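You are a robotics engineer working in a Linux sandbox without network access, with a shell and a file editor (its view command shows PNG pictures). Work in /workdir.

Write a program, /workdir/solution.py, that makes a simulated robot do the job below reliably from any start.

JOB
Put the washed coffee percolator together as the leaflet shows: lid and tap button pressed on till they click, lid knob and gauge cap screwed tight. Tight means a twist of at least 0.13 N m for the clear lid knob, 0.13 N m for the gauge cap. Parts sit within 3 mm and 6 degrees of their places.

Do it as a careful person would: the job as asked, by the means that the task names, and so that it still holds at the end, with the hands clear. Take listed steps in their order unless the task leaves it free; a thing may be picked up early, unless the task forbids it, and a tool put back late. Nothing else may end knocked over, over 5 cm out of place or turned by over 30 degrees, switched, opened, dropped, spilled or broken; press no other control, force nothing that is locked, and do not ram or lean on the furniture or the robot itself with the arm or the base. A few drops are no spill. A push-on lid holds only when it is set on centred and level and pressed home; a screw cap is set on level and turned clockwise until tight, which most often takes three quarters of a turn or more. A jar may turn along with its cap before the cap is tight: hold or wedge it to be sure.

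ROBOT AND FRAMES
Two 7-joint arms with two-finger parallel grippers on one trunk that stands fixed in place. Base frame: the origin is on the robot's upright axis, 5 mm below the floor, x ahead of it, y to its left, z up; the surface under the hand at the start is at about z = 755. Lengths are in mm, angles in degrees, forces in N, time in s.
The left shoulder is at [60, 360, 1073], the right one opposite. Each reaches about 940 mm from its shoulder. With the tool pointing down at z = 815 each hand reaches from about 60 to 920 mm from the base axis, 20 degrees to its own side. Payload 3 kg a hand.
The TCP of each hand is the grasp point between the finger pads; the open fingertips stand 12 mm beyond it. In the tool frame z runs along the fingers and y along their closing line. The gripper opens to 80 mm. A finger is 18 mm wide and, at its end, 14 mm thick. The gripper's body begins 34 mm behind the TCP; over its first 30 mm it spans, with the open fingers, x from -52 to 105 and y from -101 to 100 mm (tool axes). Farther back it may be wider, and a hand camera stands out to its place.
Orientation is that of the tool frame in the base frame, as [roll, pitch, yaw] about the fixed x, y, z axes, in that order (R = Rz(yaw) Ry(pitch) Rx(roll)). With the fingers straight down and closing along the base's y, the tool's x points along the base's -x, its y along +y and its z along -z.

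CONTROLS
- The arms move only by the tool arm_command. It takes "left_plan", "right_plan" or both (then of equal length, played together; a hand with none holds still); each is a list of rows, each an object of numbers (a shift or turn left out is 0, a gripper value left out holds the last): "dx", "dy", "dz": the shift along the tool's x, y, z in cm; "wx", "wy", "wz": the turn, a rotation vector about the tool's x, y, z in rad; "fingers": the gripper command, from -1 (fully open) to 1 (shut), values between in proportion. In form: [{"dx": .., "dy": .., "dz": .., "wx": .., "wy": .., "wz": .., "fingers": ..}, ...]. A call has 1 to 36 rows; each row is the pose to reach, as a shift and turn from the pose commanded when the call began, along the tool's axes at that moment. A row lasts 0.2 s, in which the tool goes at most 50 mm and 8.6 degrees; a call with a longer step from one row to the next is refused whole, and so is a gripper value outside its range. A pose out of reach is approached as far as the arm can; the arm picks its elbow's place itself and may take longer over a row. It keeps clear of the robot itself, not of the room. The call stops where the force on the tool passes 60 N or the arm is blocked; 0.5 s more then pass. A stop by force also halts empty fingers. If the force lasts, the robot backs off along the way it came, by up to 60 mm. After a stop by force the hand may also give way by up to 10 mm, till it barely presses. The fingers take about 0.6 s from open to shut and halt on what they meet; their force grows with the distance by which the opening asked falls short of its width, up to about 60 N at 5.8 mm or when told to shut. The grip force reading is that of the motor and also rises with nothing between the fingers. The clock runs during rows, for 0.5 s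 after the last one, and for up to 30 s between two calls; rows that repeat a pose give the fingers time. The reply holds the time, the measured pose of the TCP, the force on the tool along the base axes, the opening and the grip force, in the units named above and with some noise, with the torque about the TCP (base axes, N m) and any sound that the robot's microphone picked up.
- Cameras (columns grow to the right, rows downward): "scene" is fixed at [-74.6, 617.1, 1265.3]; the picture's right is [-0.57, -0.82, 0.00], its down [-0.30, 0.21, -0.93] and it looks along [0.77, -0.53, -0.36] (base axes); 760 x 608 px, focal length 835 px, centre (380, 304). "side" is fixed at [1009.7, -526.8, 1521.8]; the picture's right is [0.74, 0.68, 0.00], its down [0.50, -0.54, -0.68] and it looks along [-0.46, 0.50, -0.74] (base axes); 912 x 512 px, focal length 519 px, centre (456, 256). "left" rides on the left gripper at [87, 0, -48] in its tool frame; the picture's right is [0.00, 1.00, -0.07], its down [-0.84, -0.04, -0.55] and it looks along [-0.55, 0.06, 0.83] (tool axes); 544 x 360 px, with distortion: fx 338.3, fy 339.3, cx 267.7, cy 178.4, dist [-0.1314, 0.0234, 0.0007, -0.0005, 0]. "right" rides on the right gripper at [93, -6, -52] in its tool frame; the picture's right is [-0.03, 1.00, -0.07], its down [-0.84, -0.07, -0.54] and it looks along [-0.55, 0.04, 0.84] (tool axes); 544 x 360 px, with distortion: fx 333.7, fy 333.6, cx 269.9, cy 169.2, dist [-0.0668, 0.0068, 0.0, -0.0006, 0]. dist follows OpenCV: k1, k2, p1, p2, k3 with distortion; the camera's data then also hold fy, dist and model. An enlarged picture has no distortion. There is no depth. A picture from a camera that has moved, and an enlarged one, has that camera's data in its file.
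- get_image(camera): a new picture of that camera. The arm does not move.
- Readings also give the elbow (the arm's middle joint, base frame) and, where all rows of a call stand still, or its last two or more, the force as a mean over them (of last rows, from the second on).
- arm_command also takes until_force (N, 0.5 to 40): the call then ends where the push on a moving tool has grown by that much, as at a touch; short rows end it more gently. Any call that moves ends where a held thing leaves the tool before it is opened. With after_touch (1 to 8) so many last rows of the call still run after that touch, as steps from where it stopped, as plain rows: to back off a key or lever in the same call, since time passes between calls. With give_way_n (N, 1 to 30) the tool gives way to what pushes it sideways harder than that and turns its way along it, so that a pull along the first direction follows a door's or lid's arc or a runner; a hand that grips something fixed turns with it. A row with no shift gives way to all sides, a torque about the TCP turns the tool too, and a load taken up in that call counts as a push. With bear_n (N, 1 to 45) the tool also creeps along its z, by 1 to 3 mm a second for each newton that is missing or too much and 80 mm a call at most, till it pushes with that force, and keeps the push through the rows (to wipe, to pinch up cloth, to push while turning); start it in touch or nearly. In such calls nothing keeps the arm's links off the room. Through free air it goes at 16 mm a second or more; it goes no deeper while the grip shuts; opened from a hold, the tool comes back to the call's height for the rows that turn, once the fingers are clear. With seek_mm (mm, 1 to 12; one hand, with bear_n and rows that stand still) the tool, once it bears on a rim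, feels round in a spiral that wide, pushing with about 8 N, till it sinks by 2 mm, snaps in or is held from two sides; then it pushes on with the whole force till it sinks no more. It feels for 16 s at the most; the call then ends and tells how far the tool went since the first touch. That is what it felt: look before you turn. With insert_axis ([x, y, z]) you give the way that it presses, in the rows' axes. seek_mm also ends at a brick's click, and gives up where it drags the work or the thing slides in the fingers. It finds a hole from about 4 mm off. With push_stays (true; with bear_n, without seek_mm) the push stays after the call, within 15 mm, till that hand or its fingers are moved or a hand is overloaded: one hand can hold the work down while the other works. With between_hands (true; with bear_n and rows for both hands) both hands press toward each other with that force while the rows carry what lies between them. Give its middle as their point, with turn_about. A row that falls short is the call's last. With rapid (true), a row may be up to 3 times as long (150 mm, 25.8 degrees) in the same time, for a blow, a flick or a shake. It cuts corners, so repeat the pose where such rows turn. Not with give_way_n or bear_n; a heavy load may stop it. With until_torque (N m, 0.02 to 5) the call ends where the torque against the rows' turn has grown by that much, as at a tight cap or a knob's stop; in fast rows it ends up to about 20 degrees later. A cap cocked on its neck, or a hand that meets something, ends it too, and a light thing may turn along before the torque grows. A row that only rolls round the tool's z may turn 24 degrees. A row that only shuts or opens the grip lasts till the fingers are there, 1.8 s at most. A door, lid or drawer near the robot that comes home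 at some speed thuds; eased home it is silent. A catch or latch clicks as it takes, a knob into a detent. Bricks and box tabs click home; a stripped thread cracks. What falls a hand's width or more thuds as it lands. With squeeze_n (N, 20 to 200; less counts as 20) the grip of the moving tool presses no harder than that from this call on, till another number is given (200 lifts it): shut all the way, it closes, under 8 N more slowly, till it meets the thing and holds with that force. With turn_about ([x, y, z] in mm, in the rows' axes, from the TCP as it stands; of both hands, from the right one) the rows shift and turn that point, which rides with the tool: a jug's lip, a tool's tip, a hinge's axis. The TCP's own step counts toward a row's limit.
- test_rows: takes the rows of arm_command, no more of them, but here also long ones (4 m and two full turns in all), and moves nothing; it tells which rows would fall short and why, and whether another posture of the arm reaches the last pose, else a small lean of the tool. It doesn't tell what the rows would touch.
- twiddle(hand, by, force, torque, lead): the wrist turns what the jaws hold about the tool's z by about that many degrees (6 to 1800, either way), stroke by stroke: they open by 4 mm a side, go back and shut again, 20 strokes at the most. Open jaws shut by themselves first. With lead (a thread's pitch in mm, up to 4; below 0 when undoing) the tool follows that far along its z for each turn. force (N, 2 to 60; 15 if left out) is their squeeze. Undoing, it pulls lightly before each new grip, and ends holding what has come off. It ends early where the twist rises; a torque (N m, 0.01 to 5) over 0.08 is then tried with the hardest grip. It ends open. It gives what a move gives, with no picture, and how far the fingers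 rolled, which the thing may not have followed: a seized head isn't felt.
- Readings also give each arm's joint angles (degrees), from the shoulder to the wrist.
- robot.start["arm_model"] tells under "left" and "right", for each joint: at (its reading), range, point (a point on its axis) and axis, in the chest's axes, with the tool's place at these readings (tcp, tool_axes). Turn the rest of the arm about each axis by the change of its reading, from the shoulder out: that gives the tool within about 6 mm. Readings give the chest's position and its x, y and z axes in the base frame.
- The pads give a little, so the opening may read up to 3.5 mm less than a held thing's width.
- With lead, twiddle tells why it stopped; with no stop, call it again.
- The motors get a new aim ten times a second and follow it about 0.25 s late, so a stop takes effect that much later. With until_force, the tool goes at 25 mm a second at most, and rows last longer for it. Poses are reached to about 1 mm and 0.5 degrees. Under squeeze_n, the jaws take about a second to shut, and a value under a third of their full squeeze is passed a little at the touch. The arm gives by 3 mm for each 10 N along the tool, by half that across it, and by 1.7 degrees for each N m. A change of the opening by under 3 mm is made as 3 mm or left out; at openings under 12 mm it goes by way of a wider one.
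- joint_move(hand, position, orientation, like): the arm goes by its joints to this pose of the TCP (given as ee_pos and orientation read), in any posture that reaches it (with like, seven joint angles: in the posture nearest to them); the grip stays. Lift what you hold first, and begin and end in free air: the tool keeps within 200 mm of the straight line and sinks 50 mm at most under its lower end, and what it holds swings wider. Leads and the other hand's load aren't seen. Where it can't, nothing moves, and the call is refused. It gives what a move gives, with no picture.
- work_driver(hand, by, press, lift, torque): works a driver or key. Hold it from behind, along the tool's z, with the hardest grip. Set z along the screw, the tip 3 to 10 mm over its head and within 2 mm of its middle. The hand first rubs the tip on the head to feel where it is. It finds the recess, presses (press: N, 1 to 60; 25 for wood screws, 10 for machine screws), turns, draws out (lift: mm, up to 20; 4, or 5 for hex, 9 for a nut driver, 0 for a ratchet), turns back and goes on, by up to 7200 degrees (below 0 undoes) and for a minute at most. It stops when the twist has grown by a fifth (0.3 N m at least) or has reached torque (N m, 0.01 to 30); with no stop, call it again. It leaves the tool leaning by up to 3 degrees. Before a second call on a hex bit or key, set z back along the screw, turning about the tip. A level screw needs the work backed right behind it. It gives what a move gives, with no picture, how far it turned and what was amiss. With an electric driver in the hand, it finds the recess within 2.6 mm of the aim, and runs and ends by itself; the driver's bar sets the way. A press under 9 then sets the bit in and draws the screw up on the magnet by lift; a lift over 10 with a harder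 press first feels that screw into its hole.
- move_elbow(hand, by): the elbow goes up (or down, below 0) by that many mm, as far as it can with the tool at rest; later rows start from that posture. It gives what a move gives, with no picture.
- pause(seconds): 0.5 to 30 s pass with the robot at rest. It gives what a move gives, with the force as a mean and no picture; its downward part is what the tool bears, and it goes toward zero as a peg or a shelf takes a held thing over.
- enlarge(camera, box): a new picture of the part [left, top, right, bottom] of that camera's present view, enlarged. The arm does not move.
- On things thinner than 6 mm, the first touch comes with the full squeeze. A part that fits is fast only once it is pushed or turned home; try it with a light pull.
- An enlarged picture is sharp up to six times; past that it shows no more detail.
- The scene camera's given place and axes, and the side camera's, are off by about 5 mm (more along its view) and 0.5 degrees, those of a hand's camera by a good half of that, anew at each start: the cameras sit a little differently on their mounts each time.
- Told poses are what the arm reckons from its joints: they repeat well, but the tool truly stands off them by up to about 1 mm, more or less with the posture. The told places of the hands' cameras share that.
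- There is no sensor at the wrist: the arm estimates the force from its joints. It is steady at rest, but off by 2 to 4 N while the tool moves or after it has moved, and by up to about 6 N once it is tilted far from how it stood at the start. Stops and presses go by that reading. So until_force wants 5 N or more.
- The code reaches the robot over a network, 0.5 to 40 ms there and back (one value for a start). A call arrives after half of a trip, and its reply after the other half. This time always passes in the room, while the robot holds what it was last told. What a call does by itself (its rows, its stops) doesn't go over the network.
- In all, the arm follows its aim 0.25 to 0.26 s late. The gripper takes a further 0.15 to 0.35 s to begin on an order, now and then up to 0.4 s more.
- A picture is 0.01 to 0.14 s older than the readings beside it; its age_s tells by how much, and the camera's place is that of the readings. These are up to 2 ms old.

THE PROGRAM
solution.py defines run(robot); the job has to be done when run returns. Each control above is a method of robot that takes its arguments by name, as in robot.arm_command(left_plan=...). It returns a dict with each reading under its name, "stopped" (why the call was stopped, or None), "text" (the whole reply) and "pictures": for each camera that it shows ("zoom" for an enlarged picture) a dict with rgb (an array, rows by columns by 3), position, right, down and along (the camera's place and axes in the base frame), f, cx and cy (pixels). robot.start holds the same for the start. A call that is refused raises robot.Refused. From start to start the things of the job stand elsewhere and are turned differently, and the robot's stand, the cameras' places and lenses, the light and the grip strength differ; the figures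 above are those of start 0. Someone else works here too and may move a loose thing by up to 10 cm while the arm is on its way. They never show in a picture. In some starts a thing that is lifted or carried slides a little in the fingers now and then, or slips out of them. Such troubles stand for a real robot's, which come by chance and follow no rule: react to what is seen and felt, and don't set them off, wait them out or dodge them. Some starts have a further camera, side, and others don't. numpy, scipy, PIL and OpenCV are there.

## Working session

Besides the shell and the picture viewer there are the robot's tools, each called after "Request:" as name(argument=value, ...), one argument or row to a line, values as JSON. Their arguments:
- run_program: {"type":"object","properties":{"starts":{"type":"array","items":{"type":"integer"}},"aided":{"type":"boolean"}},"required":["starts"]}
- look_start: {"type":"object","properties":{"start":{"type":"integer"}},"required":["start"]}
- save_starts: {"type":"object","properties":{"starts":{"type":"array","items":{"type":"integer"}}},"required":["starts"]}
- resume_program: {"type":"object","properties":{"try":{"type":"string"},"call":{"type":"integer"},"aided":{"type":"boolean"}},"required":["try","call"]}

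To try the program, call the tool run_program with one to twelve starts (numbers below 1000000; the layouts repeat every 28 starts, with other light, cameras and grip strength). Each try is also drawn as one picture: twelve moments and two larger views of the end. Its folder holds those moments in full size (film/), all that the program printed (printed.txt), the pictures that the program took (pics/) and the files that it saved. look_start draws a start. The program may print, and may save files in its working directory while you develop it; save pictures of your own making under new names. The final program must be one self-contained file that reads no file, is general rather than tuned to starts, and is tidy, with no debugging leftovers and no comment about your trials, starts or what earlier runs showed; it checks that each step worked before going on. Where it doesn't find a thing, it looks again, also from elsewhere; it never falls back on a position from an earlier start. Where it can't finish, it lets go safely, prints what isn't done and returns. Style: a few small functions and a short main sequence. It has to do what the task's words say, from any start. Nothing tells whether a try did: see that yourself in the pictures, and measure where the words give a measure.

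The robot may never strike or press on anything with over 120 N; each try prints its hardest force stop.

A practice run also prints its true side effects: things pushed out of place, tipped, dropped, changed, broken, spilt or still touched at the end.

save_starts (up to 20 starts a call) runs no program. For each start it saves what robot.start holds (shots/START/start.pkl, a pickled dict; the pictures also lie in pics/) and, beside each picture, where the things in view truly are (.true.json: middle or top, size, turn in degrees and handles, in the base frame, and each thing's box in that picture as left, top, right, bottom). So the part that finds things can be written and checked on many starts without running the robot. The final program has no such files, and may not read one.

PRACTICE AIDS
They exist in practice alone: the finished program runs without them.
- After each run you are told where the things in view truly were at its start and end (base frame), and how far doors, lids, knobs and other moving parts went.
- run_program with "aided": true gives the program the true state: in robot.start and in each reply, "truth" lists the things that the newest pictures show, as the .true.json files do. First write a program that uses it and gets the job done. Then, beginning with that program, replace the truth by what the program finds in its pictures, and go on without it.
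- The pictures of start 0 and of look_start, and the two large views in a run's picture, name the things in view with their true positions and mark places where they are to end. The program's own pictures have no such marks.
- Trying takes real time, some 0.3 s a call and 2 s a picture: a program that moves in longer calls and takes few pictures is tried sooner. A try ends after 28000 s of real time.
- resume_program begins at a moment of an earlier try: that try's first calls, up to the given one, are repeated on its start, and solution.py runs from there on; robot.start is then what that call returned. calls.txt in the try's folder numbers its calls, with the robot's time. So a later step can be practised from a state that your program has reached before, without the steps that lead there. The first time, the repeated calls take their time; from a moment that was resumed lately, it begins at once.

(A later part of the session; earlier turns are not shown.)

Request:
run_program(
  starts=[174,62,184,183,71,72],
  aided=true,
)

```text
start 174: the program ran to its end; ended at 1506 s after 882 calls; force stops 0; side effects: none; picture: runs/071_start174/film.png
truly, at the start (base frame, mm): coffee percolator middle [723.0, 96.0, 855.0], turned -69.0 degrees; pump stem middle [719.0, 400.0, 775.0], turned 128.0 degrees; basket spring middle [807.0, 254.0, 768.0], turned 84.0 degrees; brass collar middle [603.0, 291.0, 764.0], turned 93.0 degrees; coffee basket middle [686.0, 287.0, 780.0], turned -83.0 degrees; spreader plate middle [725.0, 424.0, 771.0], turned 17.0 degrees; gauge tube middle [720.0, -219.0, 822.0], turned 3.0 degrees; percolator lid middle [827.0, -161.0, 775.0], turned -3.0 degrees; clear lid knob middle [728.0, -100.0, 773.0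], turned -19.0 degrees; gauge cap middle [655.0, -212.0, 772.0], turned -58.0 degrees; tap button middle [645.0, -127.0, 770.0], turned -169.0 degrees; green parts tray middle [689.0, 341.0, 761.0], turned -83.0 degrees; green parts tray middle [776.0, -166.0, 766.0], turned -86.0 degrees; coffee percolator leaflet middle [966.0, 122.0, 1041.0], turned -83.0 degrees
truly, at the end (base frame, mm): coffee percolator middle [783.0, 31.0, 855.0], turned -80.0 degrees; pump stem middle [805.0, 35.0, 875.0], turned -35.0 degrees; basket spring middle [805.0, 35.0, 874.0], turned 39.0 degrees; brass collar middle [805.0, 35.0, 887.0], turned 41.0 degrees; coffee basket middle [805.0, 35.0, 913.0], turned -74.0 degrees; spreader plate middle [805.0, 35.0, 941.0], turned 33.0 degrees; gauge tube middle [750.0, -39.0, 876.0], turned -17.0 degrees; percolator lid middle [806.0, 36.0, 963.0], turned -38.0 degrees; clear lid knob middle [806.0, 36.0, 986.0], turned -31.0 degrees; gauge cap middle [750.0, -39.0, 932.0], turned 162.0 degrees; tap button middle [700.0, 16.0, 837.0], turned -163.0 degrees; coffee percolator leaflet middle [966.0, 122.0, 1041.0], turned -83.0 degrees; green parts tray middle [689.0, 341.0, 761.0], turned -83.0 degrees
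truly, parts that move: mash mill crank turns from 0 (shut) to 360 (open) degrees: -0 at the start, -0 to -0 on the way, -0 at the end; cheese grater crank turns from 0 (shut) to 360 (open) degrees: -0 at the start, -0 to -0 on the way, -0 at the end
Trouble: something is in the way of the pump stem
Trouble: the tap button did not click
Trouble: the tap button did not click
Trouble: the tap button did not click
Trouble: the tap button is not where it was seen
Trouble: the tap button did not click
too many attempts
t 1505.6 calls 881 cpu 639

start 62: the program ran to its end; ended at 1259 s after 734 calls; force stops 0; side effects: none; picture: runs/071_start62/film.png
truly, at the start (base frame, mm): coffee percolator middle [723.0, 96.0, 855.0], turned -69.0 degrees; pump stem middle [717.0, 447.0, 771.0], turned 95.0 degrees; basket spring middle [807.0, 254.0, 768.0], turned 84.0 degrees; brass collar middle [604.0, 292.0, 764.0], turned 93.0 degrees; coffee basket middle [687.0, 288.0, 780.0], turned -83.0 degrees; spreader plate middle [725.0, 424.0, 771.0], turned 17.0 degrees; gauge tube middle [720.0, -219.0, 822.0], turned 3.0 degrees; percolator lid middle [827.0, -161.0, 775.0], turned -3.0 degrees; clear lid knob middle [728.0, -100.0, 773.0], turned -19.0 degrees; gauge cap middle [655.0, -212.0, 772.0], turned -58.0 degrees; tap button middle [645.0, -127.0, 770.0], turned -169.0 degrees; green parts tray middle [689.0, 341.0, 761.0], turned -83.0 degrees; green parts tray middle [776.0, -166.0, 766.0], turned -86.0 degrees
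truly, at the end (base frame, mm): coffee percolator middle [727.0, 29.0, 855.0], turned -80.0 degrees; pump stem middle [751.0, 33.0, 875.0], turned -121.0 degrees; basket spring middle [751.0, 32.0, 873.0], turned 34.0 degrees; brass collar middle [751.0, 34.0, 887.0], turned 13.0 degrees; coffee basket middle [751.0, 32.0, 912.0], turned -118.0 degrees; spreader plate middle [751.0, 33.0, 941.0], turned 25.0 degrees; gauge tube middle [694.0, -40.0, 876.0], turned -27.0 degrees; percolator lid middle [751.0, 34.0, 963.0], turned -40.0 degrees; clear lid knob middle [751.0, 34.0, 986.0], turned -124.0 degrees; gauge cap middle [694.0, -41.0, 932.0], turned 160.0 degrees; tap button middle [645.0, 15.0, 836.0], turned -156.0 degrees; coffee percolator leaflet middle [966.0, 122.0, 1041.0], turned -83.0 degrees
Trouble: the pump stem is stuck fast in the tray's rim
The percolator is put together.
t 1258.8 calls 734 cpu 562

start 184: the program ran to its end; ended at 1101 s after 673 calls; force stops 0; side effects: none; picture: runs/071_start184/film.png
truly, at the start (base frame, mm): coffee percolator middle [613.0, 97.0, 849.0], turned -81.0 degrees; pump stem middle [660.0, 453.0, 763.0], turned 63.0 degrees; basket spring middle [538.0, 281.0, 759.0], turned 89.0 degrees; brass collar middle [614.0, 457.0, 754.0], turned 33.0 degrees; coffee basket middle [693.0, 307.0, 771.0], turned -127.0 degrees; spreader plate middle [699.0, 415.0, 758.0], turned 99.0 degrees; gauge tube middle [538.0, -275.0, 816.0], turned 9.0 degrees; percolator lid middle [690.0, -212.0, 766.0], turned -75.0 degrees; clear lid knob middle [580.0, -147.0, 764.0], turned 32.0 degrees; gauge cap middle [484.0, -213.0, 763.0], turned -80.0 degrees; tap button middle [496.0, -134.0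, 760.0], turned -165.0 degrees; green parts tray middle [699.0, 359.0, 752.0], turned -96.0 degrees; coffee percolator leaflet middle [873.0, 56.0, 1031.0], turned -93.0 degrees; green parts tray middle [616.0, -204.0, 756.0], turned -103.0 degrees
truly, at the end (base frame, mm): coffee percolator middle [614.0, 97.0, 849.0], turned -85.0 degrees; pump stem middle [640.0, 99.0, 870.0], turned 37.0 degrees; basket spring middle [640.0, 99.0, 869.0], turned 79.0 degrees; brass collar middle [640.0, 98.0, 884.0], turned 53.0 degrees; coffee basket middle [639.0, 98.0, 910.0], turned -151.0 degrees; spreader plate middle [640.0, 98.0, 940.0], turned 104.0 degrees; gauge tube middle [573.0, 26.0, 871.0], turned 11.0 degrees; percolator lid middle [639.0, 99.0, 963.0], turned -42.0 degrees; clear lid knob middle [639.0, 99.0, 987.0], turned -87.0 degrees; gauge cap middle [573.0, 26.0, 930.0], turned -25.0 degrees; tap button middle [526.0, 89.0, 830.0], turned 38.0 degrees
truly, parts that move: mash mill crank turns from 0 (shut) to 360 (open) degrees: -0 at the start, -0 to -0 on the way, -0 at the end; cheese grater crank turns from 0 (shut) to 360 (open) degrees: -0 at the start, -0 to -0 on the way, -0 at the end
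The percolator is put together.
t 1100.7 calls 673 cpu 301

start 183: the program ran to its end; ended at 1340 s after 714 calls; force stops 0; side effects: none; picture: runs/071_start183/film.png
truly, at the start (base frame, mm): coffee percolator middle [547.0, 140.0, 856.0], turned -96.0 degrees; pump stem middle [478.0, 276.0, 772.0], turned -109.0 degrees; basket spring middle [431.0, 194.0, 761.0], turned -174.0 degrees; brass collar middle [676.0, 369.0, 762.0], turned -61.0 degrees; coffee basket middle [527.0, 331.0, 778.0], turned -45.0 degrees; spreader plate middle [590.0, 452.0, 765.0], turned -20.0 degrees; gauge tube middle [568.0, -207.0, 822.0], turned 132.0 degrees; percolator lid middle [670.0, -82.0, 773.0], turned -99.0 degrees; clear lid knob middle [558.0, -59.0, 771.0], turned -12.0 degrees; gauge cap middle [500.0, -181.0, 770.0], turned 145.0 degrees; tap button middle [477.0, -98.0, 767.0], turned -32.0 degrees; green parts tray middle [621.0, -115.0, 763.0], turned -75.0 degrees; coffee percolator leaflet middle [822.0, 159.0, 1038.0], turned -85.0 degrees; green parts tray middle [540.0, 400.0, 759.0], turned -89.0 degrees
truly, at the end (base frame, mm): coffee percolator middle [563.0, 136.0, 856.0], turned -101.0 degrees; pump stem middle [589.0, 131.0, 877.0], turned -55.0 degrees; basket spring middle [589.0, 130.0, 876.0], turned 91.0 degrees; brass collar middle [589.0, 130.0, 890.0], turned 121.0 degrees; coffee basket middle [589.0, 130.0, 917.0], turned -46.0 degrees; spreader plate middle [589.0, 132.0, 947.0], turned -55.0 degrees; gauge tube middle [505.0, 80.0, 878.0], turned 136.0 degrees; percolator lid middle [588.0, 131.0, 970.0], turned 159.0 degrees; clear lid knob middle [588.0, 131.0, 993.0], turned -133.0 degrees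; gauge cap middle [505.0, 80.0, 936.0], turned -4.0 degrees; tap button middle [478.0, 153.0, 837.0], turned 124.0 degrees
truly, parts that move: mash mill crank turns from 0 (shut) to 360 (open) degrees: -0 at the start, -0 to -0 on the way, -0 at the end
The percolator is put together.
t 1340.3 calls 714 cpu 353

start 71: the program ran to its end; ended at 1125 s after 681 calls; force stops 0; side effects: none; picture: runs/071_start71/film.png
truly, at the start (base frame, mm): coffee percolator middle [547.0, 140.0, 856.0], turned -96.0 degrees; pump stem middle [472.0, 301.0, 799.0], turned -89.0 degrees; basket spring middle [431.0, 194.0, 761.0], turned -174.0 degrees; brass collar middle [676.0, 369.0, 762.0], turned -61.0 degrees; coffee basket middle [526.0, 330.0, 778.0], turned -45.0 degrees; spreader plate middle [590.0, 452.0, 765.0], turned -20.0 degrees; gauge tube middle [568.0, -207.0, 822.0], turned 132.0 degrees; percolator lid middle [670.0, -82.0, 773.0], turned -99.0 degrees; clear lid knob middle [558.0, -59.0, 771.0], turned -12.0 degrees; gauge cap middle [500.0, -181.0, 770.0], turned 145.0 degrees; tap button middle [477.0, -98.0, 767.0], turned -32.0 degrees; coffee percolator leaflet middle [822.0, 159.0, 1038.0], turned -85.0 degrees; green parts tray middle [621.0, -115.0, 763.0], turned -75.0 degrees; green parts tray middle [540.0, 400.0, 759.0], turned -89.0 degrees; cheese grater crank middle [1037.0, -103.0, 1060.0], turned to -0.0 degrees (shut 0.0, open 360.0)
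truly, at the end (base frame, mm): coffee percolator middle [647.0, 124.0, 856.0], turned -85.0 degrees; pump stem middle [673.0, 126.0, 877.0], turned -136.0 degrees; basket spring middle [674.0, 126.0, 876.0], turned -93.0 degrees; brass collar middle [673.0, 126.0, 890.0], turned -102.0 degrees; coffee basket middle [673.0, 126.0, 917.0], turned -42.0 degrees; spreader plate middle [673.0, 126.0, 947.0], turned -14.0 degrees; gauge tube middle [606.0, 55.0, 878.0], turned 145.0 degrees; percolator lid middle [672.0, 127.0, 970.0], turned -96.0 degrees; clear lid knob middle [672.0, 127.0, 993.0], turned -73.0 degrees; gauge cap middle [606.0, 55.0, 936.0], turned 14.0 degrees; tap button middle [560.0, 117.0, 837.0], turned 134.0 degrees; coffee percolator leaflet middle [857.0, 157.0, 1038.0], turned -87.0 degrees; green parts tray middle [621.0, -115.0, 763.0], turned -75.0 degrees
truly, parts that move: cheese grater crank turns from 0 (shut) to 360 (open) degrees: -0 at the start, -0 to -0 on the way, -0 at the end; mash mill crank turns from 0 (shut) to 360 (open) degrees: -0 at the start, -0 to -0 on the way, -0 at the end
The percolator is put together.
t 1124.7 calls 681 cpu 264

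start 72: the program ran to its end; ended at 398 s after 236 calls; force stops 0; side effects: none; picture: runs/071_start72/film.png
truly, at the start (base frame, mm): coffee percolator middle [613.0, 97.0, 849.0], turned -81.0 degrees; pump stem middle [657.0, 454.0, 763.0], turned 63.0 degrees; basket spring middle [538.0, 281.0, 759.0], turned 89.0 degrees; brass collar middle [614.0, 457.0, 754.0], turned 33.0 degrees; coffee basket middle [693.0, 307.0, 771.0], turned -127.0 degrees; spreader plate middle [699.0, 415.0, 758.0], turned 99.0 degrees; gauge tube middle [538.0, -275.0, 816.0], turned 9.0 degrees; percolator lid middle [690.0, -212.0, 766.0], turned -75.0 degrees; clear lid knob middle [580.0, -147.0, 764.0], turned 32.0 degrees; gauge cap middle [484.0, -213.0, 763.0], turned -80.0 degrees; tap button middle [496.0, -134.0, 760.0], turned -165.0 degrees; green parts tray middle [616.0, -204.0, 756.0], turned -103.0 degrees; coffee percolator leaflet middle [873.0, 56.0, 1031.0], turned -93.0 degrees; green parts tray middle [699.0, 359.0, 752.0], turned -96.0 degrees
truly, at the end (base frame, mm): coffee percolator middle [613.0, 97.0, 849.0], turned -81.0 degrees; pump stem middle [615.0, 122.0, 871.0], turned 38.0 degrees; basket spring middle [538.0, 281.0, 759.0], turned 89.0 degrees; brass collar middle [614.0, 457.0, 754.0], turned 33.0 degrees; coffee basket middle [693.0, 307.0, 771.0], turned -127.0 degrees; spreader plate middle [699.0, 416.0, 758.0], turned 99.0 degrees; gauge tube middle [538.0, -275.0, 816.0], turned 9.0 degrees; percolator lid middle [690.0, -212.0, 766.0], turned -75.0 degrees; clear lid knob middle [580.0, -147.0, 764.0], turned 32.0 degrees; gauge cap middle [484.0, -213.0, 763.0], turned -80.0 degrees; tap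 button middle [496.0, -134.0, 760.0], turned -165.0 degrees
truly, parts that move: mash mill crank turns from 0 (shut) to 360 (open) degrees: -0 at the start, -0 to -0 on the way, -0 at the end
Trouble: the pump stem does not show in its place
Trouble: the pump stem is not to be seen
Trouble: the pump stem is not to be seen
Trouble: the pump stem is not to be seen
Trouble: the pump stem is not to be seen
too many attempts
t 397.9 calls 236 cpu 936
```

```bash
cd /workdir && awk '/== tap button/{f=1} f' runs/071_start174/log.txt | grep -v "fit_lying\|check_pot\|search" | cut -c1-230 | head -70
```

```text
#657 t1121 == tap button 
#660 t1124  pot [757.29  29.09 754.43] S 0.959 face -171.5 true [757.12  28.39] 755.0 -172.0
#660 t1124   plan_pick right risk 1.51 [ 644.35 -126.85  776.5 ] [-15.  16.  -0.] up [-64.   0. 285.]
#666 t1139  fit see_part BUTTON [0.77 0.61] d [-0.96  0.13  1.91] at [ 643.4 -126.7  771.8] tilt 1.1 true [645.0, -127.0, 770.0] tilt 0 z[759.0, 781.0] yaw -169.0
#666 t1139  fit see_part BUTTON [0.76 0.57] d [-0.67 -0.03  1.44] at [ 643.7 -126.9  771.3] tilt 0.0 true [645.0, -127.0, 770.0] tilt 0 z[759.0, 781.0] yaw -169.0
#668 t1143    right {'until_force': 6} [ 644.  -127.   777.4] yaw -15 F [-1.8, 1.2, -0.8] Tz 0.11 w 31.2 
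#672 t1148    right {'squeeze_n': 45} [ 644.2 -126.9  777.3] yaw -15 F [-0.8, 0.0, -0.1] Tz 0.17 w 23.2 
#674 t1155   plan_insertion right risk 1.12 [651.12  13.22 840.85] [ 8.4 16.  -0. ] up [  0.   0. 221.]
#680 t1164  fit see_load BUTTON [0.54 0.18] d [-0.86 -0.16  0.6 ] at [652.2  12.6 860.1] tilt 0.2 true [652.0, 13.0, 859.0] tilt 0 z[848.0, 870.0] yaw -145.0
#680 t1164  load [ 4.09 -0.16 16.75] swing -15.7 at [652.2  12.6 860.1] H [0.38 0.37 0.37 0.33 0.33 0.27]
#681 t1164  fit see_site TAP [0.63] d [-0.66 -0.5   0.94] at [650.1  12.7 808.8] tilt 0.0 
#685 t1171    right {'until_force': 6} [649.5  13.2 844.7] yaw 8 F [0.1, -1.3, 0.8] Tz 0.12 w 23.2 ["stopped in row 5 (right hand): the force on the tool changed by as much as was asked; the commanded pose now lies on the row's li
#691 t1181  pot [757.43  29.02 754.43] S 0.959 face -172.0 true [757.12  28.39] 755.0 -172.0
#698 t1193  fit see_part BUTTON [0.62 0.61] d [-1.64 -0.95  0.98] at [649.1  13.1 838.5] tilt 0.7 true [650.0, 13.0, 837.0] tilt 0 z[827.0, 848.0] yaw -145.0
#698 t1193  fit see_part BUTTON [0.64 0.57] d [-1.52 -0.9   0.81] at [649.3  13.1 838.3] tilt 0.0 true [650.0, 13.0, 837.0] tilt 0 z[827.0, 848.0] yaw -145.0
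#700 t1197    right {'until_force': 6} [649.9  12.9 845. ] yaw 8 F [-1.6, -0.8, -0.9] Tz 0.25 w 38.2 
#704 t1202    right {'squeeze_n': 45} [649.1  13.9 845.2] yaw 8 F [-2.2, -1.3, -1.5] Tz 0.12 w 23.2 
#708 t1212    left {'until_force': 6} [755.9 117.3 924.6] yaw -89 F [-2.0, 2.0, -2.0] Tz 0.09 w 74.3 
#712 t1217    left {'squeeze_n': 45} [756.3 117.1 924.8] yaw -89 F [-1.4, 2.2, -2.5] Tz -0.03 w 52.1 
#713 t1219    right {'bear_n': 45} [653.4  19.5 834.4] yaw 8 F [-0.9, -2.4, 5.2] Tz 0.13 w 23.2 ['stopped in row 7 (left hand): the held thing left the tool; the commanded pose is now the measured one']
#721 t1237 !! TROUBLE the tap button did not click @ ['fasten', 'need'] true [664.0, 20.0, 837.0] tilt 0 z[827.0, 848.0] yaw -168.0
#723 t1239 == tap button again
#725 t1239  pot [771.85  16.19 754.43] S 0.959 face 177.5 true [771.35  16.15] 755.0 178.0
#728 t1243  fit shows_at BUTTON [0.82] d [-0.29 -0.55  2.12] at [664.   20.3 837.9] tilt 0.0 true [664.0, 20.0, 837.0] tilt 0 z[827.0, 848.0] yaw -168.0
#731 t1246  pot [771.86  16.07 754.43] S 0.959 face 177.5 true [771.35  16.15] 755.0 178.0
#738 t1259  fit see_part BUTTON [0.78 0.62] d [ 0.45 -0.79  0.16] at [664.7  20.  837.7] tilt 0.5 true [664.0, 20.0, 837.0] tilt 0 z[827.0, 848.0] yaw -168.0
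#738 t1259  fit see_part BUTTON [0.78 0.61] d [ 0.47 -0.78  0.09] at [664.7  20.  837.6] tilt 0.0 true [664.0, 20.0, 837.0] tilt 0 z[827.0, 848.0] yaw -168.0
#740 t1263    left {'until_force': 6} [664.6  20.6 843.9] yaw -2 F [-1.3, 0.6, -1.3] Tz 0.0 w 37.0 
#744 t1268    left {'squeeze_n': 45} [664.5  20.8 844.7] yaw -3 F [-0.5, 0.3, -1.9] Tz -0.05 w 23.2 
#748 t1278    right {'until_force': 6} [779.6 -72.  923.9] yaw 95 F [-2.5, -2.6, -2.0] Tz 0.12 w 74.3 
#749 t1281    right {'squeeze_n': 45} [780.1 -72.2 924.1] yaw 95 F [-0.7, -2.9, -1.7] Tz -0.12 w 52.1 
#750 t1283    left {'bear_n': 45} [668.9  15.6 836.2] yaw -2 F [-2.3, 3.6, 4.9] Tz -0.19 w 23.2 ['stopped in row 7 (right hand): the held thing left the tool; the commanded pose is now the measured one']
#758 t1300 !! TROUBLE the tap button did not click @ ['fasten', 'need'] true [676.0, 17.0, 837.0] tilt 0 z[827.0, 848.0] yaw -166.0
#760 t1303 == tap button again
#762 t1303  pot [782.27  32.37 754.43] S 0.959 face -172.0 true [782.12  32.39] 755.0 -172.0
#765 t1307  fit shows_at BUTTON [0.79] d [ 0.36 -0.65  1.92] at [676.   16.7 837.7] tilt 0.0 true [676.0, 17.0, 837.0] tilt 0 z[827.0, 848.0] yaw -166.0
#768 t1309  pot [782.42  32.53 754.43] S 0.959 face -172.0 true [782.12  32.39] 755.0 -172.0
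#775 t1322  fit see_part BUTTON [0.6  0.58] d [-0.88 -1.42  0.8 ] at [674.9  16.1 838.3] tilt 0.8 true [676.0, 17.0, 837.0] tilt 0 z[827.0, 848.0] yaw -166.0
#775 t1322  fit see_part BUTTON [0.6  0.55] d [-0.81 -1.36  0.65] at [675.   16.2 838.2] tilt 0.0 true [676.0, 17.0, 837.0] tilt 0 z[827.0, 848.0] yaw -166.0
#777 t1326    right {'until_force': 6} [675.3  15.8 844.3] yaw 8 F [-1.9, 0.0, -1.1] Tz 0.11 w 37.4 
#781 t1332    right {'squeeze_n': 45} [674.8  16.6 844.5] yaw 8 F [-2.5, -0.6, -1.8] Tz 0.13 w 23.2 
#785 t1341    left {'until_force': 6} [781.5 120.8 923.9] yaw -89 F [-2.4, 1.2, -0.9] Tz 0.28 w 74.1 
#789 t1347    left {'squeeze_n': 45} [781.2 121.  923.9] yaw -89 F [-0.4, 3.5, -3.2] Tz 0.17 w 52.1 
#790 t1348    right {'bear_n': 45} [677.7  20.7 834.5] yaw 8 F [-2.0, 0.4, 6.4] Tz 0.08 w 23.2 ['stopped in row 7 (left hand): the held thing left the tool; the commanded pose is now the measured one']
#798 t1366 !! TROUBLE the tap button did not click @ ['fasten', 'need'] true [686.0, 21.0, 837.0] tilt 0 z[827.0, 848.0] yaw -167.0
#800 t1369 == tap button again
#802 t1369  pot [794.52  18.97 754.43] S 0.959 face 178.0 true [795.36  18.57] 755.0 179.0
#830 t1388   plan_pick left risk 1.47 [681.28  77.55 771.7 ] [-75.  23.   0.] up [-65.   0. 290.]
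#837 t1430  fit see_part BUTTON [0.15 0.16] d [ 2.67 -1.42  0.99] at [683.9  76.1 766.1] tilt 6.5 true [686.0, 21.0, 837.0] tilt 0 z[827.0, 848.0] yaw -167.0
#837 t1430  fit see_part BUTTON [0.13 0.09] d [ 2.93 -1.79  0.09] at [684.2  75.8 765.2] tilt 0.0 true [686.0, 21.0, 837.0] tilt 0 z[827.0, 848.0] yaw -167.0
#837 t1430  fit see_part BUTTON [0.15] d [ 2.6  -1.25  1.48] at [683.9  76.3 766.6] tilt 0.8 true [686.0, 21.0, 837.0] tilt 0 z[827.0, 848.0] yaw -167.0
#837 t1430  fit see_part BUTTON [0.14] d [ 3.06 -2.    0.09] at [684.3  75.5 765.2] tilt 0.0 true [686.0, 21.0, 837.0] tilt 0 z[827.0, 848.0] yaw -167.0
#837 t1430 !! TROUBLE the tap button is not where it was seen @ ['fetch', 'pick', 'take_hold', 'see_part', 'confirm'] true [686.0, 21.0, 837.0] tilt 0 z[827.0, 848.0] yaw -167.0
#842 t1441 == tap button again
#844 t1441  pot [794.9   18.84 754.43] S 0.959 face 178.5 true [795.36  18.57] 755.0 179.0
#846 t1444  fit shows_at BUTTON [0.83] d [-0.74 -0.32  1.64] at [686.5  21.3 837.5] tilt 0.0 true [686.0, 21.0, 837.0] tilt 0 z[827.0, 848.0] yaw -167.0
#849 t1447  pot [794.83  18.92 754.43] S 0.959 face 178.5 true [795.36  18.57] 755.0 179.0
#856 t1458  fit see_part BUTTON [0.81 0.62] d [-1.08 -0.76  0.81] at [686.1  21.  838.3] tilt 0.5 true [686.0, 21.0, 837.0] tilt 0 z[827.0, 848.0] yaw -167.0
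#856 t1458  fit see_part BUTTON [0.8  0.62] d [-0.98 -0.76  0.63] at [686.2  21.  838.2] tilt 0.0 true [686.0, 21.0, 837.0] tilt 0 z[827.0, 848.0] yaw -167.0
#858 t1462    left {'until_force': 6} [686.   21.3 844.3] yaw -2 F [-1.6, 1.4, -1.2] Tz 0.05 w 38.4 
#862 t1468    left {'squeeze_n': 45} [686.1  20.9 845.3] yaw -2 F [-0.8, 1.6, -1.6] Tz -0.1 w 23.2 
#866 t1478    right {'until_force': 6} [803.6 -69.  924.2] yaw 96 F [-2.4, -1.0, -1.2] Tz 0.07 w 74.1 
#870 t1483    right {'squeeze_n': 45} [804.1 -69.  924. ] yaw 96 F [-0.3, -6.9, -1.1] Tz 0.15 w 52.1 
#871 t1485    left {'bear_n': 45} [689.8  15.3 835.4] yaw -1 F [-0.6, 1.7, 7.4] Tz -0.16 w 23.2 ['stopped in row 7 (right hand): the held thing left the tool; the commanded pose is now the measured one']
#879 t1503 !! TROUBLE the tap button did not click @ ['fasten', 'need'] true [700.0, 16.0, 837.0] tilt 0 z[827.0, 848.0] yaw -163.0
```

```bash
cd /workdir && grep -v "fit_lying\|check_pot\|search" runs/071_start72/log.txt | cut -c1-210 | head -70
```

```text
#4 t5  fit find_pot RIM [0.66 0.49] d [-5.14 -2.92  3.55] at [634.9 107.1 956.2] tilt 0.0 
#30 t40 == pump stem 
#32 t40  pot [637.79 100.98 744.58] S 1.004 face -171.5 true [638.19 100.99] 744.0 -171.0
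#58 t62   plan_pick left risk 7.13 [720.61 446.88 765.83] [ -6.62 -25.     0.  ] up [-55.   0. 250.]
#58 t62  remedies [('8.4', 'move_', 'p stem'), ('10.8', 'g', [63.0, -108.0]), ('10.8', 'g', [-0.0, -95.0]), ('10.8', 'g', [-61.0, -73.0]), ('10.8', 'g', [61.0, -51.0]), ('10.8', 'g', [6.0, -34.0])]
#64 t102  fit see_part STEM [0.58 0.65] d [ 2.89 -0.88 -1.32] at [657.3 453.7 762.9] tilt 94.5 true [657.0, 454.0, 763.0] tilt 94 z[734.0, 792.0] yaw 63.0
#66 t107    left {'until_force': 6} [723.1 445.9 767.5] yaw -7 F [0.1, -2.3, 1.1] Tz 0.08 w 16.3 ["stopped in row 8 (left hand): the force on the tool changed by as much as was asked; the commanded pose now lie
#67 t108    left {'until_force': 6} [724.8 446.  767.4] yaw -7 F [-0.1, -1.4, 4.8] Tz 0.04 w 16.5 
#71 t113    left {'squeeze_n': 60} [724.1 445.7 768. ] yaw -7 F [-0.4, -1.1, 0.6] Tz -0.07 w 8.8 
#74 t115  tray_change 0.0007
#75 t120   plan_insertion left risk 2.86 [643.62 109.39 987.07] [-127.03   69.08    0.38] up [  0.   0. 139.]
#81 t130  fit see_load STEM [0.31 0.59] d [-0.4   0.34 -0.53] at [ 638.9  101.2 1051. ] tilt 0.3 true [638.0, 101.0, 1050.0] tilt 1 z[969.0, 1132.0] yaw 41.0
#81 t130  load [133.58   0.49  61.56] swing -69.1 at [ 638.9  101.2 1051. ] H [0.47 0.48 0.42 0.45 0.4  0.34]
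#82 t130  fit see_site RIM [0.] d [0. 0. 0.] at [637.8 101.  954.1] tilt 0.0 
#83 t130  fit see_site RIM [0.7] d [ 0.28 -0.4  -0.05] at [638.1 100.6 954. ] tilt 0.0 
#86 t139    left {'until_force': 6} [644.  109.4 986.2] yaw -128 F [0.2, -3.7, -0.9] Tz 0.19 w 8.8 
#91 t149  fit shows_at STEM [0.11] d [-0.28 -1.07  0.76] at [637.5  99.9 871.3] tilt 0.0 true [615.0, 122.0, 871.0] tilt 22 z[787.0, 954.0] yaw 38.0
#94 t155  fit shows_at STEM [0.07] d [ 0.34 -0.69 -0.07] at [638.1 100.3 870.5] tilt 0.0 true [615.0, 122.0, 871.0] tilt 22 z[787.0, 954.0] yaw 38.0
#94 t155 !! TROUBLE the pump stem does not show in its place @ ['need'] true [615.0, 122.0, 871.0] tilt 22 z[787.0, 954.0] yaw 38.0
#97 t160 == pump stem again
#99 t160  pot [637.55 101.06 744.58] S 1.004 face -171.5 true [638.19 100.99] 744.0 -171.0
#101 t164  fit shows_at STEM [0.07] d [0.62 0.57 0.01] at [638.2 101.6 870.6] tilt 0.0 true [615.0, 122.0, 871.0] tilt 22 z[787.0, 954.0] yaw 38.0
#104 t170  fit shows_at STEM [0.07] d [ 0.52 -0.86  0.02] at [638.1 100.2 870.6] tilt 0.0 true [615.0, 122.0, 871.0] tilt 22 z[787.0, 954.0] yaw 38.0
#131 t189 !! TROUBLE the pump stem is not to be seen @ ['need'] true [615.0, 122.0, 871.0] tilt 22 z[787.0, 954.0] yaw 38.0
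#133 t221 == pump stem again
#135 t221  pot [637.62 101.15 744.58] S 1.004 face -171.5 true [638.19 100.99] 744.0 -171.0
#137 t224  fit shows_at STEM [0.08] d [ 0.06 -0.46  1.28] at [637.7 100.7 871.8] tilt 0.0 true [615.0, 122.0, 871.0] tilt 22 z[787.0, 954.0] yaw 38.0
#140 t230  fit shows_at STEM [0.07] d [ 0.59 -0.59  0.6 ] at [638.2 100.6 871.2] tilt 0.0 true [615.0, 122.0, 871.0] tilt 22 z[787.0, 954.0] yaw 38.0
#168 t255   joint_move right [49.5, -27.8, -17.8, 134.3, -3.2, 58.6, -20.8] None
#168 t255 !! TROUBLE the pump stem is not to be seen @ ['need'] true [615.0, 122.0, 871.0] tilt 22 z[787.0, 954.0] yaw 38.0
#170 t287 == pump stem again
#172 t287  pot [637.58 101.17 744.58] S 1.004 face -171.5 true [638.19 100.99] 744.0 -171.0
#198 t305 !! TROUBLE the pump stem is not to be seen @ ['need'] true [615.0, 122.0, 871.0] tilt 22 z[787.0, 954.0] yaw 38.0
#200 t337 == pump stem again
#202 t337  pot [637.42 101.14 744.58] S 1.004 face -171.5 true [638.19 100.99] 744.0 -171.0
#204 t340  fit shows_at STEM [0.09] d [-0.48  0.64 -1.51] at [636.9 101.8 869.1] tilt 0.0 true [615.0, 122.0, 871.0] tilt 22 z[787.0, 954.0] yaw 38.0
#207 t346  fit shows_at STEM [0.09] d [-0.45 -1.43 -2.43] at [637.   99.7 868.1] tilt 0.0 true [615.0, 122.0, 871.0] tilt 22 z[787.0, 954.0] yaw 38.0
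#234 t366 !! TROUBLE the pump stem is not to be seen @ ['need'] true [615.0, 122.0, 871.0] tilt 22 z[787.0, 954.0] yaw 38.0
```

```bash
cd /workdir && cat src/f_*.py src/d_*.py
```

```text
# ------------------------------------------------------------------ planning

# Opposite corners of boxes in the left tool's frame that cover the gripper, and a finger with the way that it shuts.
# FOREARM: the middles of balls that cover it, along it and inward from the wrist.
GRIPPER = np.array([[(-22, -101, -100), (22, 101, -34)], [(-31, -55, -100), (31, 55, -37)],
                    [(-52, -20, -86), (0, 20, -40)], [(0, -22, -100), (106, 22, -48)],
                    [(-44, -44, -300), (44, 44, -100)], [(-62, 0, -145), (0, 68, -105)],
                    [(-12, -101, -122), (12, 0, -100)]])
FINGER = np.array([[(-9.5, -6, -4), (9.5, 14, 12)], [(-10, 0, -34), (10, 22, -4)]])
FOREARM = np.array([(0, 0), (0, 70), (-100, 55), (-200, 20)])
SLOPES = np.array([(0, 0, 1), (-.25, 0, 1), (-.6, 0, 1), (0, .3, 1), (0, -.3, 1)])
PLAY, HOVER, CAREFUL = 14, 30, 15

# way: the tool's poses at the work, straight above it, and in free air. A risk under 1 is small.
Plan = namedtuple("Plan", "risk hand way")


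def droop(lean):
    """How far below the grasp point the leaning fingertips reach."""
    return 12 * np.cos(np.radians(lean)) + 9.5 * abs(np.sin(np.radians(lean)))


def around(pose, held):
    """Tool poses all round a part's axis, with the part at pose and, in the tool's frame, at held."""
    return [pose @ frame(axes=turn(angle * UP)) @ inv(held) for angle in range(0, 360, 15)]


def grasps(bench, part, pose, lean, over=1.5):
    """Tool poses for taking a part that stands, lies or is upside down, with the fingertips so far over the ground."""
    shape = part.shape
    if lies(pose):
        waist = .6 * shape.height
        points = apply(pose, np.outer(sorted({min(40, waist), waist, max(shape.height - 14, waist)}), UP))
        points[:, 2] = (points[:, 2] - 9).clip(apply(pose, shape.cloud)[:, 2].min() + over) + droop(lean)
        return [frame(point, attitude(bearing(pose[:3, 2]) + flip, lean))
                for point in (points[-1:] if lean else points) for flip in (0, 180)]
    if tilt(pose) > 90:
        pose = flipped(shape, pose)
    height = max(part.grip * bench.scale, droop(lean) + over)
    return around(pose, inv(frame(height * UP, attitude(180, lean))) @ frame(axes=bench.scale * np.eye(3)))


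def strain(hand, pose):
    """How near a tool pose comes to the arm's limits; about 1 at them."""
    yaw, lean, roll = hand.angles(pose)
    wound, crossed = (yaw - hand.easy_yaw(pose)) / 145, min(pose[1, 3] * hand.sign, 0) / 170
    along, stretch = hand.forearm(pose)[1], hand.stretch(pose)
    hinge = np.cross(along, pose[:3, 2])
    bent = norm(hinge) + hinge @ unit(np.cross(UP, along))
    limits = np.exp(np.minimum([(stretch - 10) / 6, -(stretch + 470) / 15, (.5 - bent) / .08], 16)).sum()
    wrist = wound ** 10 + .1 * wound ** 2 + (lean / 50) ** 2 + (lean / 72) ** 12 + (roll / 30) ** 2
    return limits + wrist + crossed ** 2 + hand.failures / 2


def clearance(hand, tool, lifts, points, opening):
    """For each lift of the tool, the gap between the gripper and the nearest of the points."""
    finger = FINGER + opening / 2 * Y
    boxes = np.float32(np.vstack([GRIPPER * [1, hand.sign, 1], finger, finger * [1, -1, 1]]))
    middles = np.float32((tool[:3, 3] + lifts) @ tool[:3, :3])[:, None] + boxes.mean(1)
    x, y, z = (abs(row - middles[..., k, None]) - np.ptp(boxes, axis=1)[:, k, None] / 2
               for k, row in enumerate(np.float32(tool[:3, :3].T @ points.T)))
    return np.maximum(np.maximum(x, y), z).min((1, 2), initial=99)


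def arm_clearance(hand, tool, lifts, points):
    """The least gap between the forearm and the points over these lifts, softened since the arm picks its posture."""
    wrist, along = hand.forearm(tool)
    balls = wrist + FOREARM @ [along, hand.sign * unit(np.cross(tool[:3, 2], along))]
    return (cdist((balls + lifts[:, None]).reshape(-1, 3), points).min(initial=999) - 78 - 10 * hand.failures) / 4


def danger(*gaps):
    """The risk of passing things by these gaps."""
    overlaps = np.negative(gaps).clip(None, 20)
    return (np.exp(overlaps / 4) + overlaps.clip(0)).sum()


def plan(bench, hand, tools, opening, load=None, rise=HOVER):
    """The safest of these tool poses, with a way from it straight up by rise and then on into free air.

    load is the shape and pose of a part that is in the fingers on that way.
    """
    shape, pose = load or (None, None)
    points = bench.obstacles(but=shape)
    points = points[norm((points - tools[0][:3, 3])[:, :2], axis=1) < 300]
    summit, best = np.vstack(bench.percolator())[:, 2].max(), Plan(np.inf, hand, [])
    for least, tool in sorted(((strain(hand, tool), tool) for tool in tools), key=first):
        if least >= best.risk:
            break
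        belly = tool[2, 3] + (GRIPPER * tool[2, :3]).min(1).sum(1).min()
        lowest = min(belly - 25, tool[2, 3] - 37, apply(pose, shape.cloud)[:, 2].min() if load else np.inf)
        below = danger(belly - bench.pot[2, 3] - 3, *clearance(hand, tool, CENTRE[None], points, opening))
        for slope in SLOPES:
            if least + below + .1 * norm(slope[:2]) >= best.risk:
                continue
            lifts = rise * UP + np.outer(np.linspace(0, 1, 9) ** 1.5, max(summit + 25 - lowest - rise, 2) * slope)
            way = [tool, shifted(tool, lifts[0]), shifted(tool, lifts[-1])]
            gaps = [clearance(hand, tool, lifts, points, opening).min(),
                    arm_clearance(hand, tool, np.vstack([CENTRE, lifts[:5:2]]), points)]
            if load:
                x, y, z = (apply(inv(pose), points - lifts[:, None]) - shape.middle).T
                gaps.append(np.maximum(np.hypot(x, y) - shape.radius, abs(z) - shape.height / 2).min())
            risk = max(least, strain(hand, way[2])) + below + danger(*gaps) + .1 * norm(slope[:2])
            best = min(best, Plan(risk, hand, way), key=first)
    return best


def plan_insertion(bench, hand, load):
    """The way down to where a held part rests on the pot, or as far as the gripper has room."""
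    part, held, _ = load
    pose, lifts = bench.place(part, part.rest - 3), grid([0], [0], np.arange(max(part.mouth - part.rest - 2, 1)))
    clear = clearance(hand, pose @ inv(held), lifts, apply(bench.place(part, 0), part.mark.cloud), part.width + PLAY)
    short = lifts[np.flatnonzero(clear < (6 if part.mark is RIM else 1)).max(initial=0)]
    pose = shifted(pose, short)
    rise = bench.place(part, part.mouth + 15)[2, 3] - pose[2, 3]
    return plan(bench, hand, around(pose, held), part.width + PLAY, (part.shape, pose), rise)


def plan_laying(bench, hand, load, spot):
    """The way to lay a part on its side at a spot, turned so that it can be taken from there to be stood up."""
    part, held, taken = load
    lean, options = hand.angles(taken @ inv(held))[1] + 70 * (tilt(taken) > 135), []
    for yaw, taker in product(range(0, 360, 30), bench.hands):
        cloud = apply(frame(axes=attitude(yaw, lean)) @ held, part.shape.cloud)
        tool = frame(spot - [*cloud.mean(0)[:2], cloud[:, 2].min()], attitude(yaw, lean))
        retake = grasps(bench, part, tool @ held, -41)[0]
        options.append((strain(hand, tool) + strain(taker, retake), tool, taker, retake))
    plans = []
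    for _, tool, taker, retake in sorted(options, key=first)[:5]:
        down, up = (plan(bench, either, [pose], part.width + PLAY, (part.shape, tool @ held), 20)
                    for either, pose in ((hand, tool), (taker, retake)))
        plans.append(down._replace(risk=down.risk + up.risk))
    return min(plans, key=first)


def plan_setting_down(bench, hand, load, elsewhere=True):
    """The way down to a free place on a tray."""
    part, held, taken = load
    shares = grid(*[np.linspace(.15, .85, 22)] * 2)
    spots = np.vstack([a + shares @ [b - a, d - a] for a, b, _, d in bench.trays])
    spots[:, 2] = bench.ground(spots)
    room = KDTree(bench.obstacles(but=part.shape)[:, :2]).query(spots[:, :2])[0]
    if elsewhere:
        room = np.minimum(room, part.shape.radius + norm(spots - taken[:3, 3], axis=1) / 3)
    plans = []
    for spot in spots[peaks(room - 50 * ((spots[:, 1] - bench.pot[1, 3]) * hand.sign < 0), spots, 4, 50)]:
        pose = frame(spot, bench.pot[:3, :3])
        plans.append(plan_laying(bench, hand, load, spot) if tilt(taken) > 45 else
                     plan(bench, hand, around(pose, held), part.width + PLAY, (part.shape, pose), 20))
    return min(plans, key=first)


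def plan_pick(bench, part, plan_next):
    """The hand and the grasp that are safest both for picking a part and for what follows.

    A small part that stands by a tray's rim may also be taken by its upper half.
    """
    pose, picks, plans = bench.loose[part.shape], [], []
    leans = (0, 3, 8, 16, 23, 29, 35) if tilt(pose) < 45 else (-45, -37, -25, 0, 24) if tilt(pose) < 135 else [-45]
    styles = [(lean, 1.5) for lean in leans]
    if tilt(pose) < 45 and 18 < part.shape.height < 30:
        styles += [(0, 10.5), (12, 10.5), (23, 10.5)]
    for hand, (lean, over) in product(bench.hands, styles):
        tools = grasps(bench, part, pose, lean, over)
        for group in [tools] if len(tools) > 2 else zip(tools):
            risk, _, way = plan(bench, hand, group, part.width + 9, (part.shape, pose))
            picks.append(Plan(risk + (over > 5), hand, way))
    for risk, hand, way in sorted(picks, key=first):
        if not plans or risk < min(map(first, plans)):
            plans.append(Plan(risk + plan_next(bench, hand, Load(part, inv(way[0]) @ pose, pose)).risk, hand, way))
    return min(plans, key=first)


def plan_slide(bench, part):
    """The way for shut fingers onto a part's top, and the short shift that gives the part most room."""
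    pose, others = bench.loose[part.shape], KDTree(bench.obstacles(but=part.shape))
    plans = [plan(bench, hand, grasps(bench, part, pose, lean, part.shape.height + 1), 0, (part.shape, pose))
             for hand, lean in product(bench.hands, (0, 12, 23))]
    shifts = [25 * heading(angle) for angle in range(0, 360, 15)]
    return min(plans, key=first), max(shifts, key=lambda shift: others.query(pose[:3, 3] + shift)[0])


def plan_handle(bench, hand, turned=0):
    """The way to the pot's handle on the hand's side, leaning as far from the pot as there is room."""
    point = apply(bench.pot, 92 * heading(turned - HANDLE * hand.sign) + 177 * UP)
    tools = [frame(point, attitude(bearing(bench.pot[:3, 3] - point), lean)) for lean in (52, 42, 32)]
    return min((plan(bench, hand, [tool], 74) for tool in tools), key=lambda planned: max(planned.risk, 3))


def pot_shifts(bench, margin=70):
    """The shifts after which the pot stands clear of all else, and by that margin between the trays."""
    others, skin = KDTree(bench.surroundings()), np.vstack(bench.percolator())[::3]
    shifts = [length * heading(angle) for length in range(35, 145, 15) for angle in range(0, 360, 10)]
    return [shift for shift in shifts if bench.inset(bench.pot[:3, 3] + shift) > margin
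            and all(others.query(skin + share * shift, distance_upper_bound=11)[0].min() > 10 for share in (1, .6))]


# ------------------------------------------------------------------ hands

# A part in the fingers: its pose in the tool's frame, and the pose that it was taken from.
Load = namedtuple("Load", "part held taken")


class Hand:
    """One arm with its gripper and camera."""

    def __init__(self, robot, side):
        self.robot, self.side, self.sign = robot, side, 1 if side == "left" else -1
        self.shoulder = robot.start["chest position"] + np.array(robot.start["arm_model"][side]["point"][0])
        self.mount, self.bias, self.way, self.load = np.eye(4), np.zeros(3), [], None
        self.sounds, self.sag, self.failures = [], 0, 0
        self.note(robot.start)
        self.lens = robot.start["pictures"][side]
        self.camera = inv(self.pose) @ camera_pose(self.lens)

    def note(self, reply):
        axes = Rotation.from_euler("xyz", reply[self.side + "_orientation"], degrees=True).as_matrix()
        self.pose = frame(reply[self.side + "_ee_pos"] + self.bias, axes)
        self.at, self.yaw = self.pose[:3, 3], self.angles(self.pose)[0]
        self.width = reply[self.side + "_gripper_width"]
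        self.force, self.torque = norm(reply[self.side + "_force"]), reply[self.side + "_ft_torque"][2]
        self.sounds.append(str(reply.get("heard")))
        self.reply = reply
        return reply

    def distance(self, pose):
        return norm(pose[:3, 3] - self.at)

    def angles(self, pose):
        """Yaw, lean and roll of a tool pose, with the yaw in the range that the wrist can roll through."""
        axes, easy = pose[:3, :3] @ FINGERS_DOWN, self.easy_yaw(pose)
        lean, roll = bearing([norm(axes[2, 1:]), axes[2, 0]]), bearing(axes[2, :0:-1])
        return np.array([easy + wrap(bearing(axes[:, 0]) - easy), lean, roll])

    def easy_yaw(self, pose):
        return bearing(pose[:3, 3] - self.shoulder) - 45 * self.sign

    def stretch(self, pose):
        """By how much a tool pose lies beyond the arm's easy reach."""
        wrist = apply(inv(pose), self.shoulder) + 207 * UP
        return np.hypot(np.hypot(*wrist[:2]) - 88, wrist[2]) - 695

    def forearm(self, pose):
        """The wrist's middle and the forearm's direction at a tool pose, with the elbow up."""
        top, fingers = apply(pose, -207 * UP), pose[:3, 2]
        span = top - self.shoulder
        along = turn((np.degrees(np.arccos(min(norm(span) / 800, 1))) + 7) * unit(np.cross(UP, span))) @ unit(span)
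        return top - 88 * unit(along - fingers * (along @ fingers)), along

    def command(self, rows, **options):
        try:
            return self.note(self.robot.arm_command(**{self.side + "_plan": rows}, **options))
        except self.robot.Refused as refusal:
            raise Trouble(refusal) from refusal

    def rows(self, poses):
        moves = [inv(self.pose) @ pose for pose in poses]
        values = [[*m[:3, 3] / 10, *Rotation.from_matrix(m[:3, :3]).as_rotvec()] for m in moves]
        return [dict(zip(("dx", "dy", "dz", "wx", "wy", "wz"), row)) for row in np.round(values, 5).tolist()]

    def line(self, goals, step):
        """Poses about step mm and a row's turn apart, in lines through the goals that bend to stay within reach."""
        stops, poses = [np.r_[pose[:3, 3], self.angles(pose)] for pose in (self.pose, *goals)], []
        for start, end in zip(stops, stops[1:]):
            length, swing = norm((end - start).reshape(2, 3), axis=1)
            count = int(max(length / step, swing / 7.5, (length + 3 * swing) / 48)) + 1
            poses += [frame(p[:3], attitude(*p[3:])) for p in np.linspace(start, end, count + 1)[1:]]
        limit = max(-10, *map(self.stretch, (self.pose, *goals)))
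        return [shifted(pose, max(0, self.stretch(pose) - limit) * unit(self.shoulder - pose[:3, 3])) for pose in poses]

    def move(self, *goals, step=40):
        """Go through the goals and come to rest. An arm that set out under load ends off its aim, and is corrected."""
        poses = self.line(goals, step) + [goals[-1]] * 2
        for row in range(0, len(poses), 36):
            stopped, end = self.command(self.rows(poses[row:row + 36]))["stopped"], poses[:row + 36][-1]
            if not stopped and 8 < self.distance(end) < 30 and self.force < 12:
                stopped = self.command(self.rows(self.line([end], 10) + [end] * 2))["stopped"]
            if stopped or self.distance(end) > 8:
                self.failures += 1
                raise Trouble(stopped or f"the {self.side} hand fell short")

    def unwind(self, goal):
        """Go to a goal by the joints, if the arm is caught at their limits or its shoulder has swung round."""
        angles = Rotation.from_matrix(goal[:3, :3]).as_euler("xyz", degrees=True).tolist()
        if "out of reach" in self.reply["text"] or abs(self.reply[self.side + "_joint angles"][2]) > 60:
            with suppress(self.robot.Refused):
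                self.note(self.robot.joint_move(hand=self.side, position=goal[:3, 3].tolist(), orientation=angles,
                                                like=self.robot.start[self.side + "_joint angles"]))

    def settle(self, goal):
        for _ in range(3):
            if self.distance(goal) > .35:
                self.move(goal, step=20)

    def feel(self, goal):
        """Go slowly to a goal; tells whether a touch ended the move."""
        rows = self.rows(self.line([goal], 3 + self.distance(goal) / 40))
        stopped = self.command(rows, until_force=6)["stopped"]
        if "blocked" in str(stopped):
            self.failures += 1
            raise Trouble(stopped)
        return bool(stopped)

    def reach(self, goal, name, slack=4):
        """Go slowly down to a goal that should be free, or to within slack of it; a first stop may be noise."""
        touched = self.feel(goal) and (self.feel(goal) or self.at[2] > goal[2, 3] + 1)
        need(self.at[2] < goal[2, 3] + slack, f"something is in the way of the {name}")
        self.settle(shifted(goal, touched * (self.at[2] + 1 - goal[2, 3]) * UP))

    def twist(self, by, step, sink=0, **options):
        """Roll clockwise about the fingers, sinking by so many mm; tells whether a torque ended the move."""
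        shares = np.linspace(0, 1, int(abs(by) / step) + 2)[1:]
        rows = [{"wz": float(np.radians(by) * share), "dz": float(sink / 10 * share)} for share in shares]
        return "torque" in str(self.command(rows, **options)["stopped"])

    def bear(self, force, shift=CENTRE, **options):
        """Push straight down, while shifting. The arm gives as it pushes, and then aims lower than it stands."""
        self.sag = 8 + .75 * force
        rows = self.rows([shifted(self.pose, share * shift) for share in np.linspace(-.4, 1, 15).clip(0)])
        self.command(rows, bear_n=force, insert_axis=(-self.pose[2, :3]).tolist(), **options)

    def leave(self):
        """Go back up the way that the hand came down. Shut fingers that have slid off an edge first draw back."""
        way, self.way = self.way, []
        if self.sag:
            self.note(self.robot.pause(seconds=.5))
            if way and self.width < 1 and self.at[2] < way[0][2, 3] - 15:
                self.command([{"dz": -1.5}, {"dz": -3}, {"dz": -3}])
            self.command(self.rows([shifted(self.pose, self.sag * UP)] * 3))
            self.sag = 0
        ahead = [pose for pose in way[1:] if pose[2, 3] > self.at[2] + 1]
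        if ahead:
            self.move(shifted(self.pose, np.clip(way[1][2, 3] - self.at[2], 0, 25) * UP), *ahead, step=CAREFUL)

    def open(self, width):
        self.command([{"fingers": float(np.clip(1 - width / 40, -1, 1))}] * 2)

    def shut(self, squeeze):
        self.command([{"fingers": 1}] * 2, squeeze_n=squeeze)

    def aimed(self, target, inward, lean, distance, off=(0, 0)):
        """A tool pose within reach whose camera has target at that distance, off its axis by (right, down)."""
        sight = apply(self.camera, distance * unit(np.array([*off, 1])))
        for more in range(0, 45, 3):
            axes = attitude(-self.sign * inward, lean + more / 2)
            pose = frame(target - axes @ sight + 2 * more * unit(self.shoulder - target), axes)
            if self.stretch(pose) < 0:
                break
        return pose

    def zoom(self, middle, half):
        """A picture of part of the view; its middle and half its size are shares of the whole."""
        middle = np.clip(middle, half, 1 - half)
        box = np.rint([(middle + way * half) * self.lens["rgb"].shape[1::-1] for way in (-1, 1)]).astype(int)
        return View(self.robot.enlarge(camera=self.side, box=box.ravel().tolist())["pictures"]["zoom"], self)

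    def mask_fingers(self, *views):
        finger = block((-10, 10), (0, 20), (-34, 12)) + self.width / 2 * Y
        for view, side in product(views, (-1, 1)):
            view.cover(apply(self.pose, finger * [1, side, 1]))

    def look(self, target=None, radius=0):
        """A picture of everything in view, or of the ball round target."""
        if target is None:
            return self.zoom([.5, .5], .5)
        lens, spot = self.lens, apply(inv(self.pose @ self.camera @ self.mount), target)
        size, distance = lens["rgb"].shape[1::-1], max(spot[2], 1)
        ray = np.clip(spot[:2] / distance, -1, 1)
        pixel = [lens["cx"], lens["cy"]] + lens["f"] * ray * (1 + lens.get("dist", [0])[0] * ray @ ray)
        return self.zoom(pixel / size, np.clip(lens["f"] * radius / distance / size[1], 1 / 12, .5))
```

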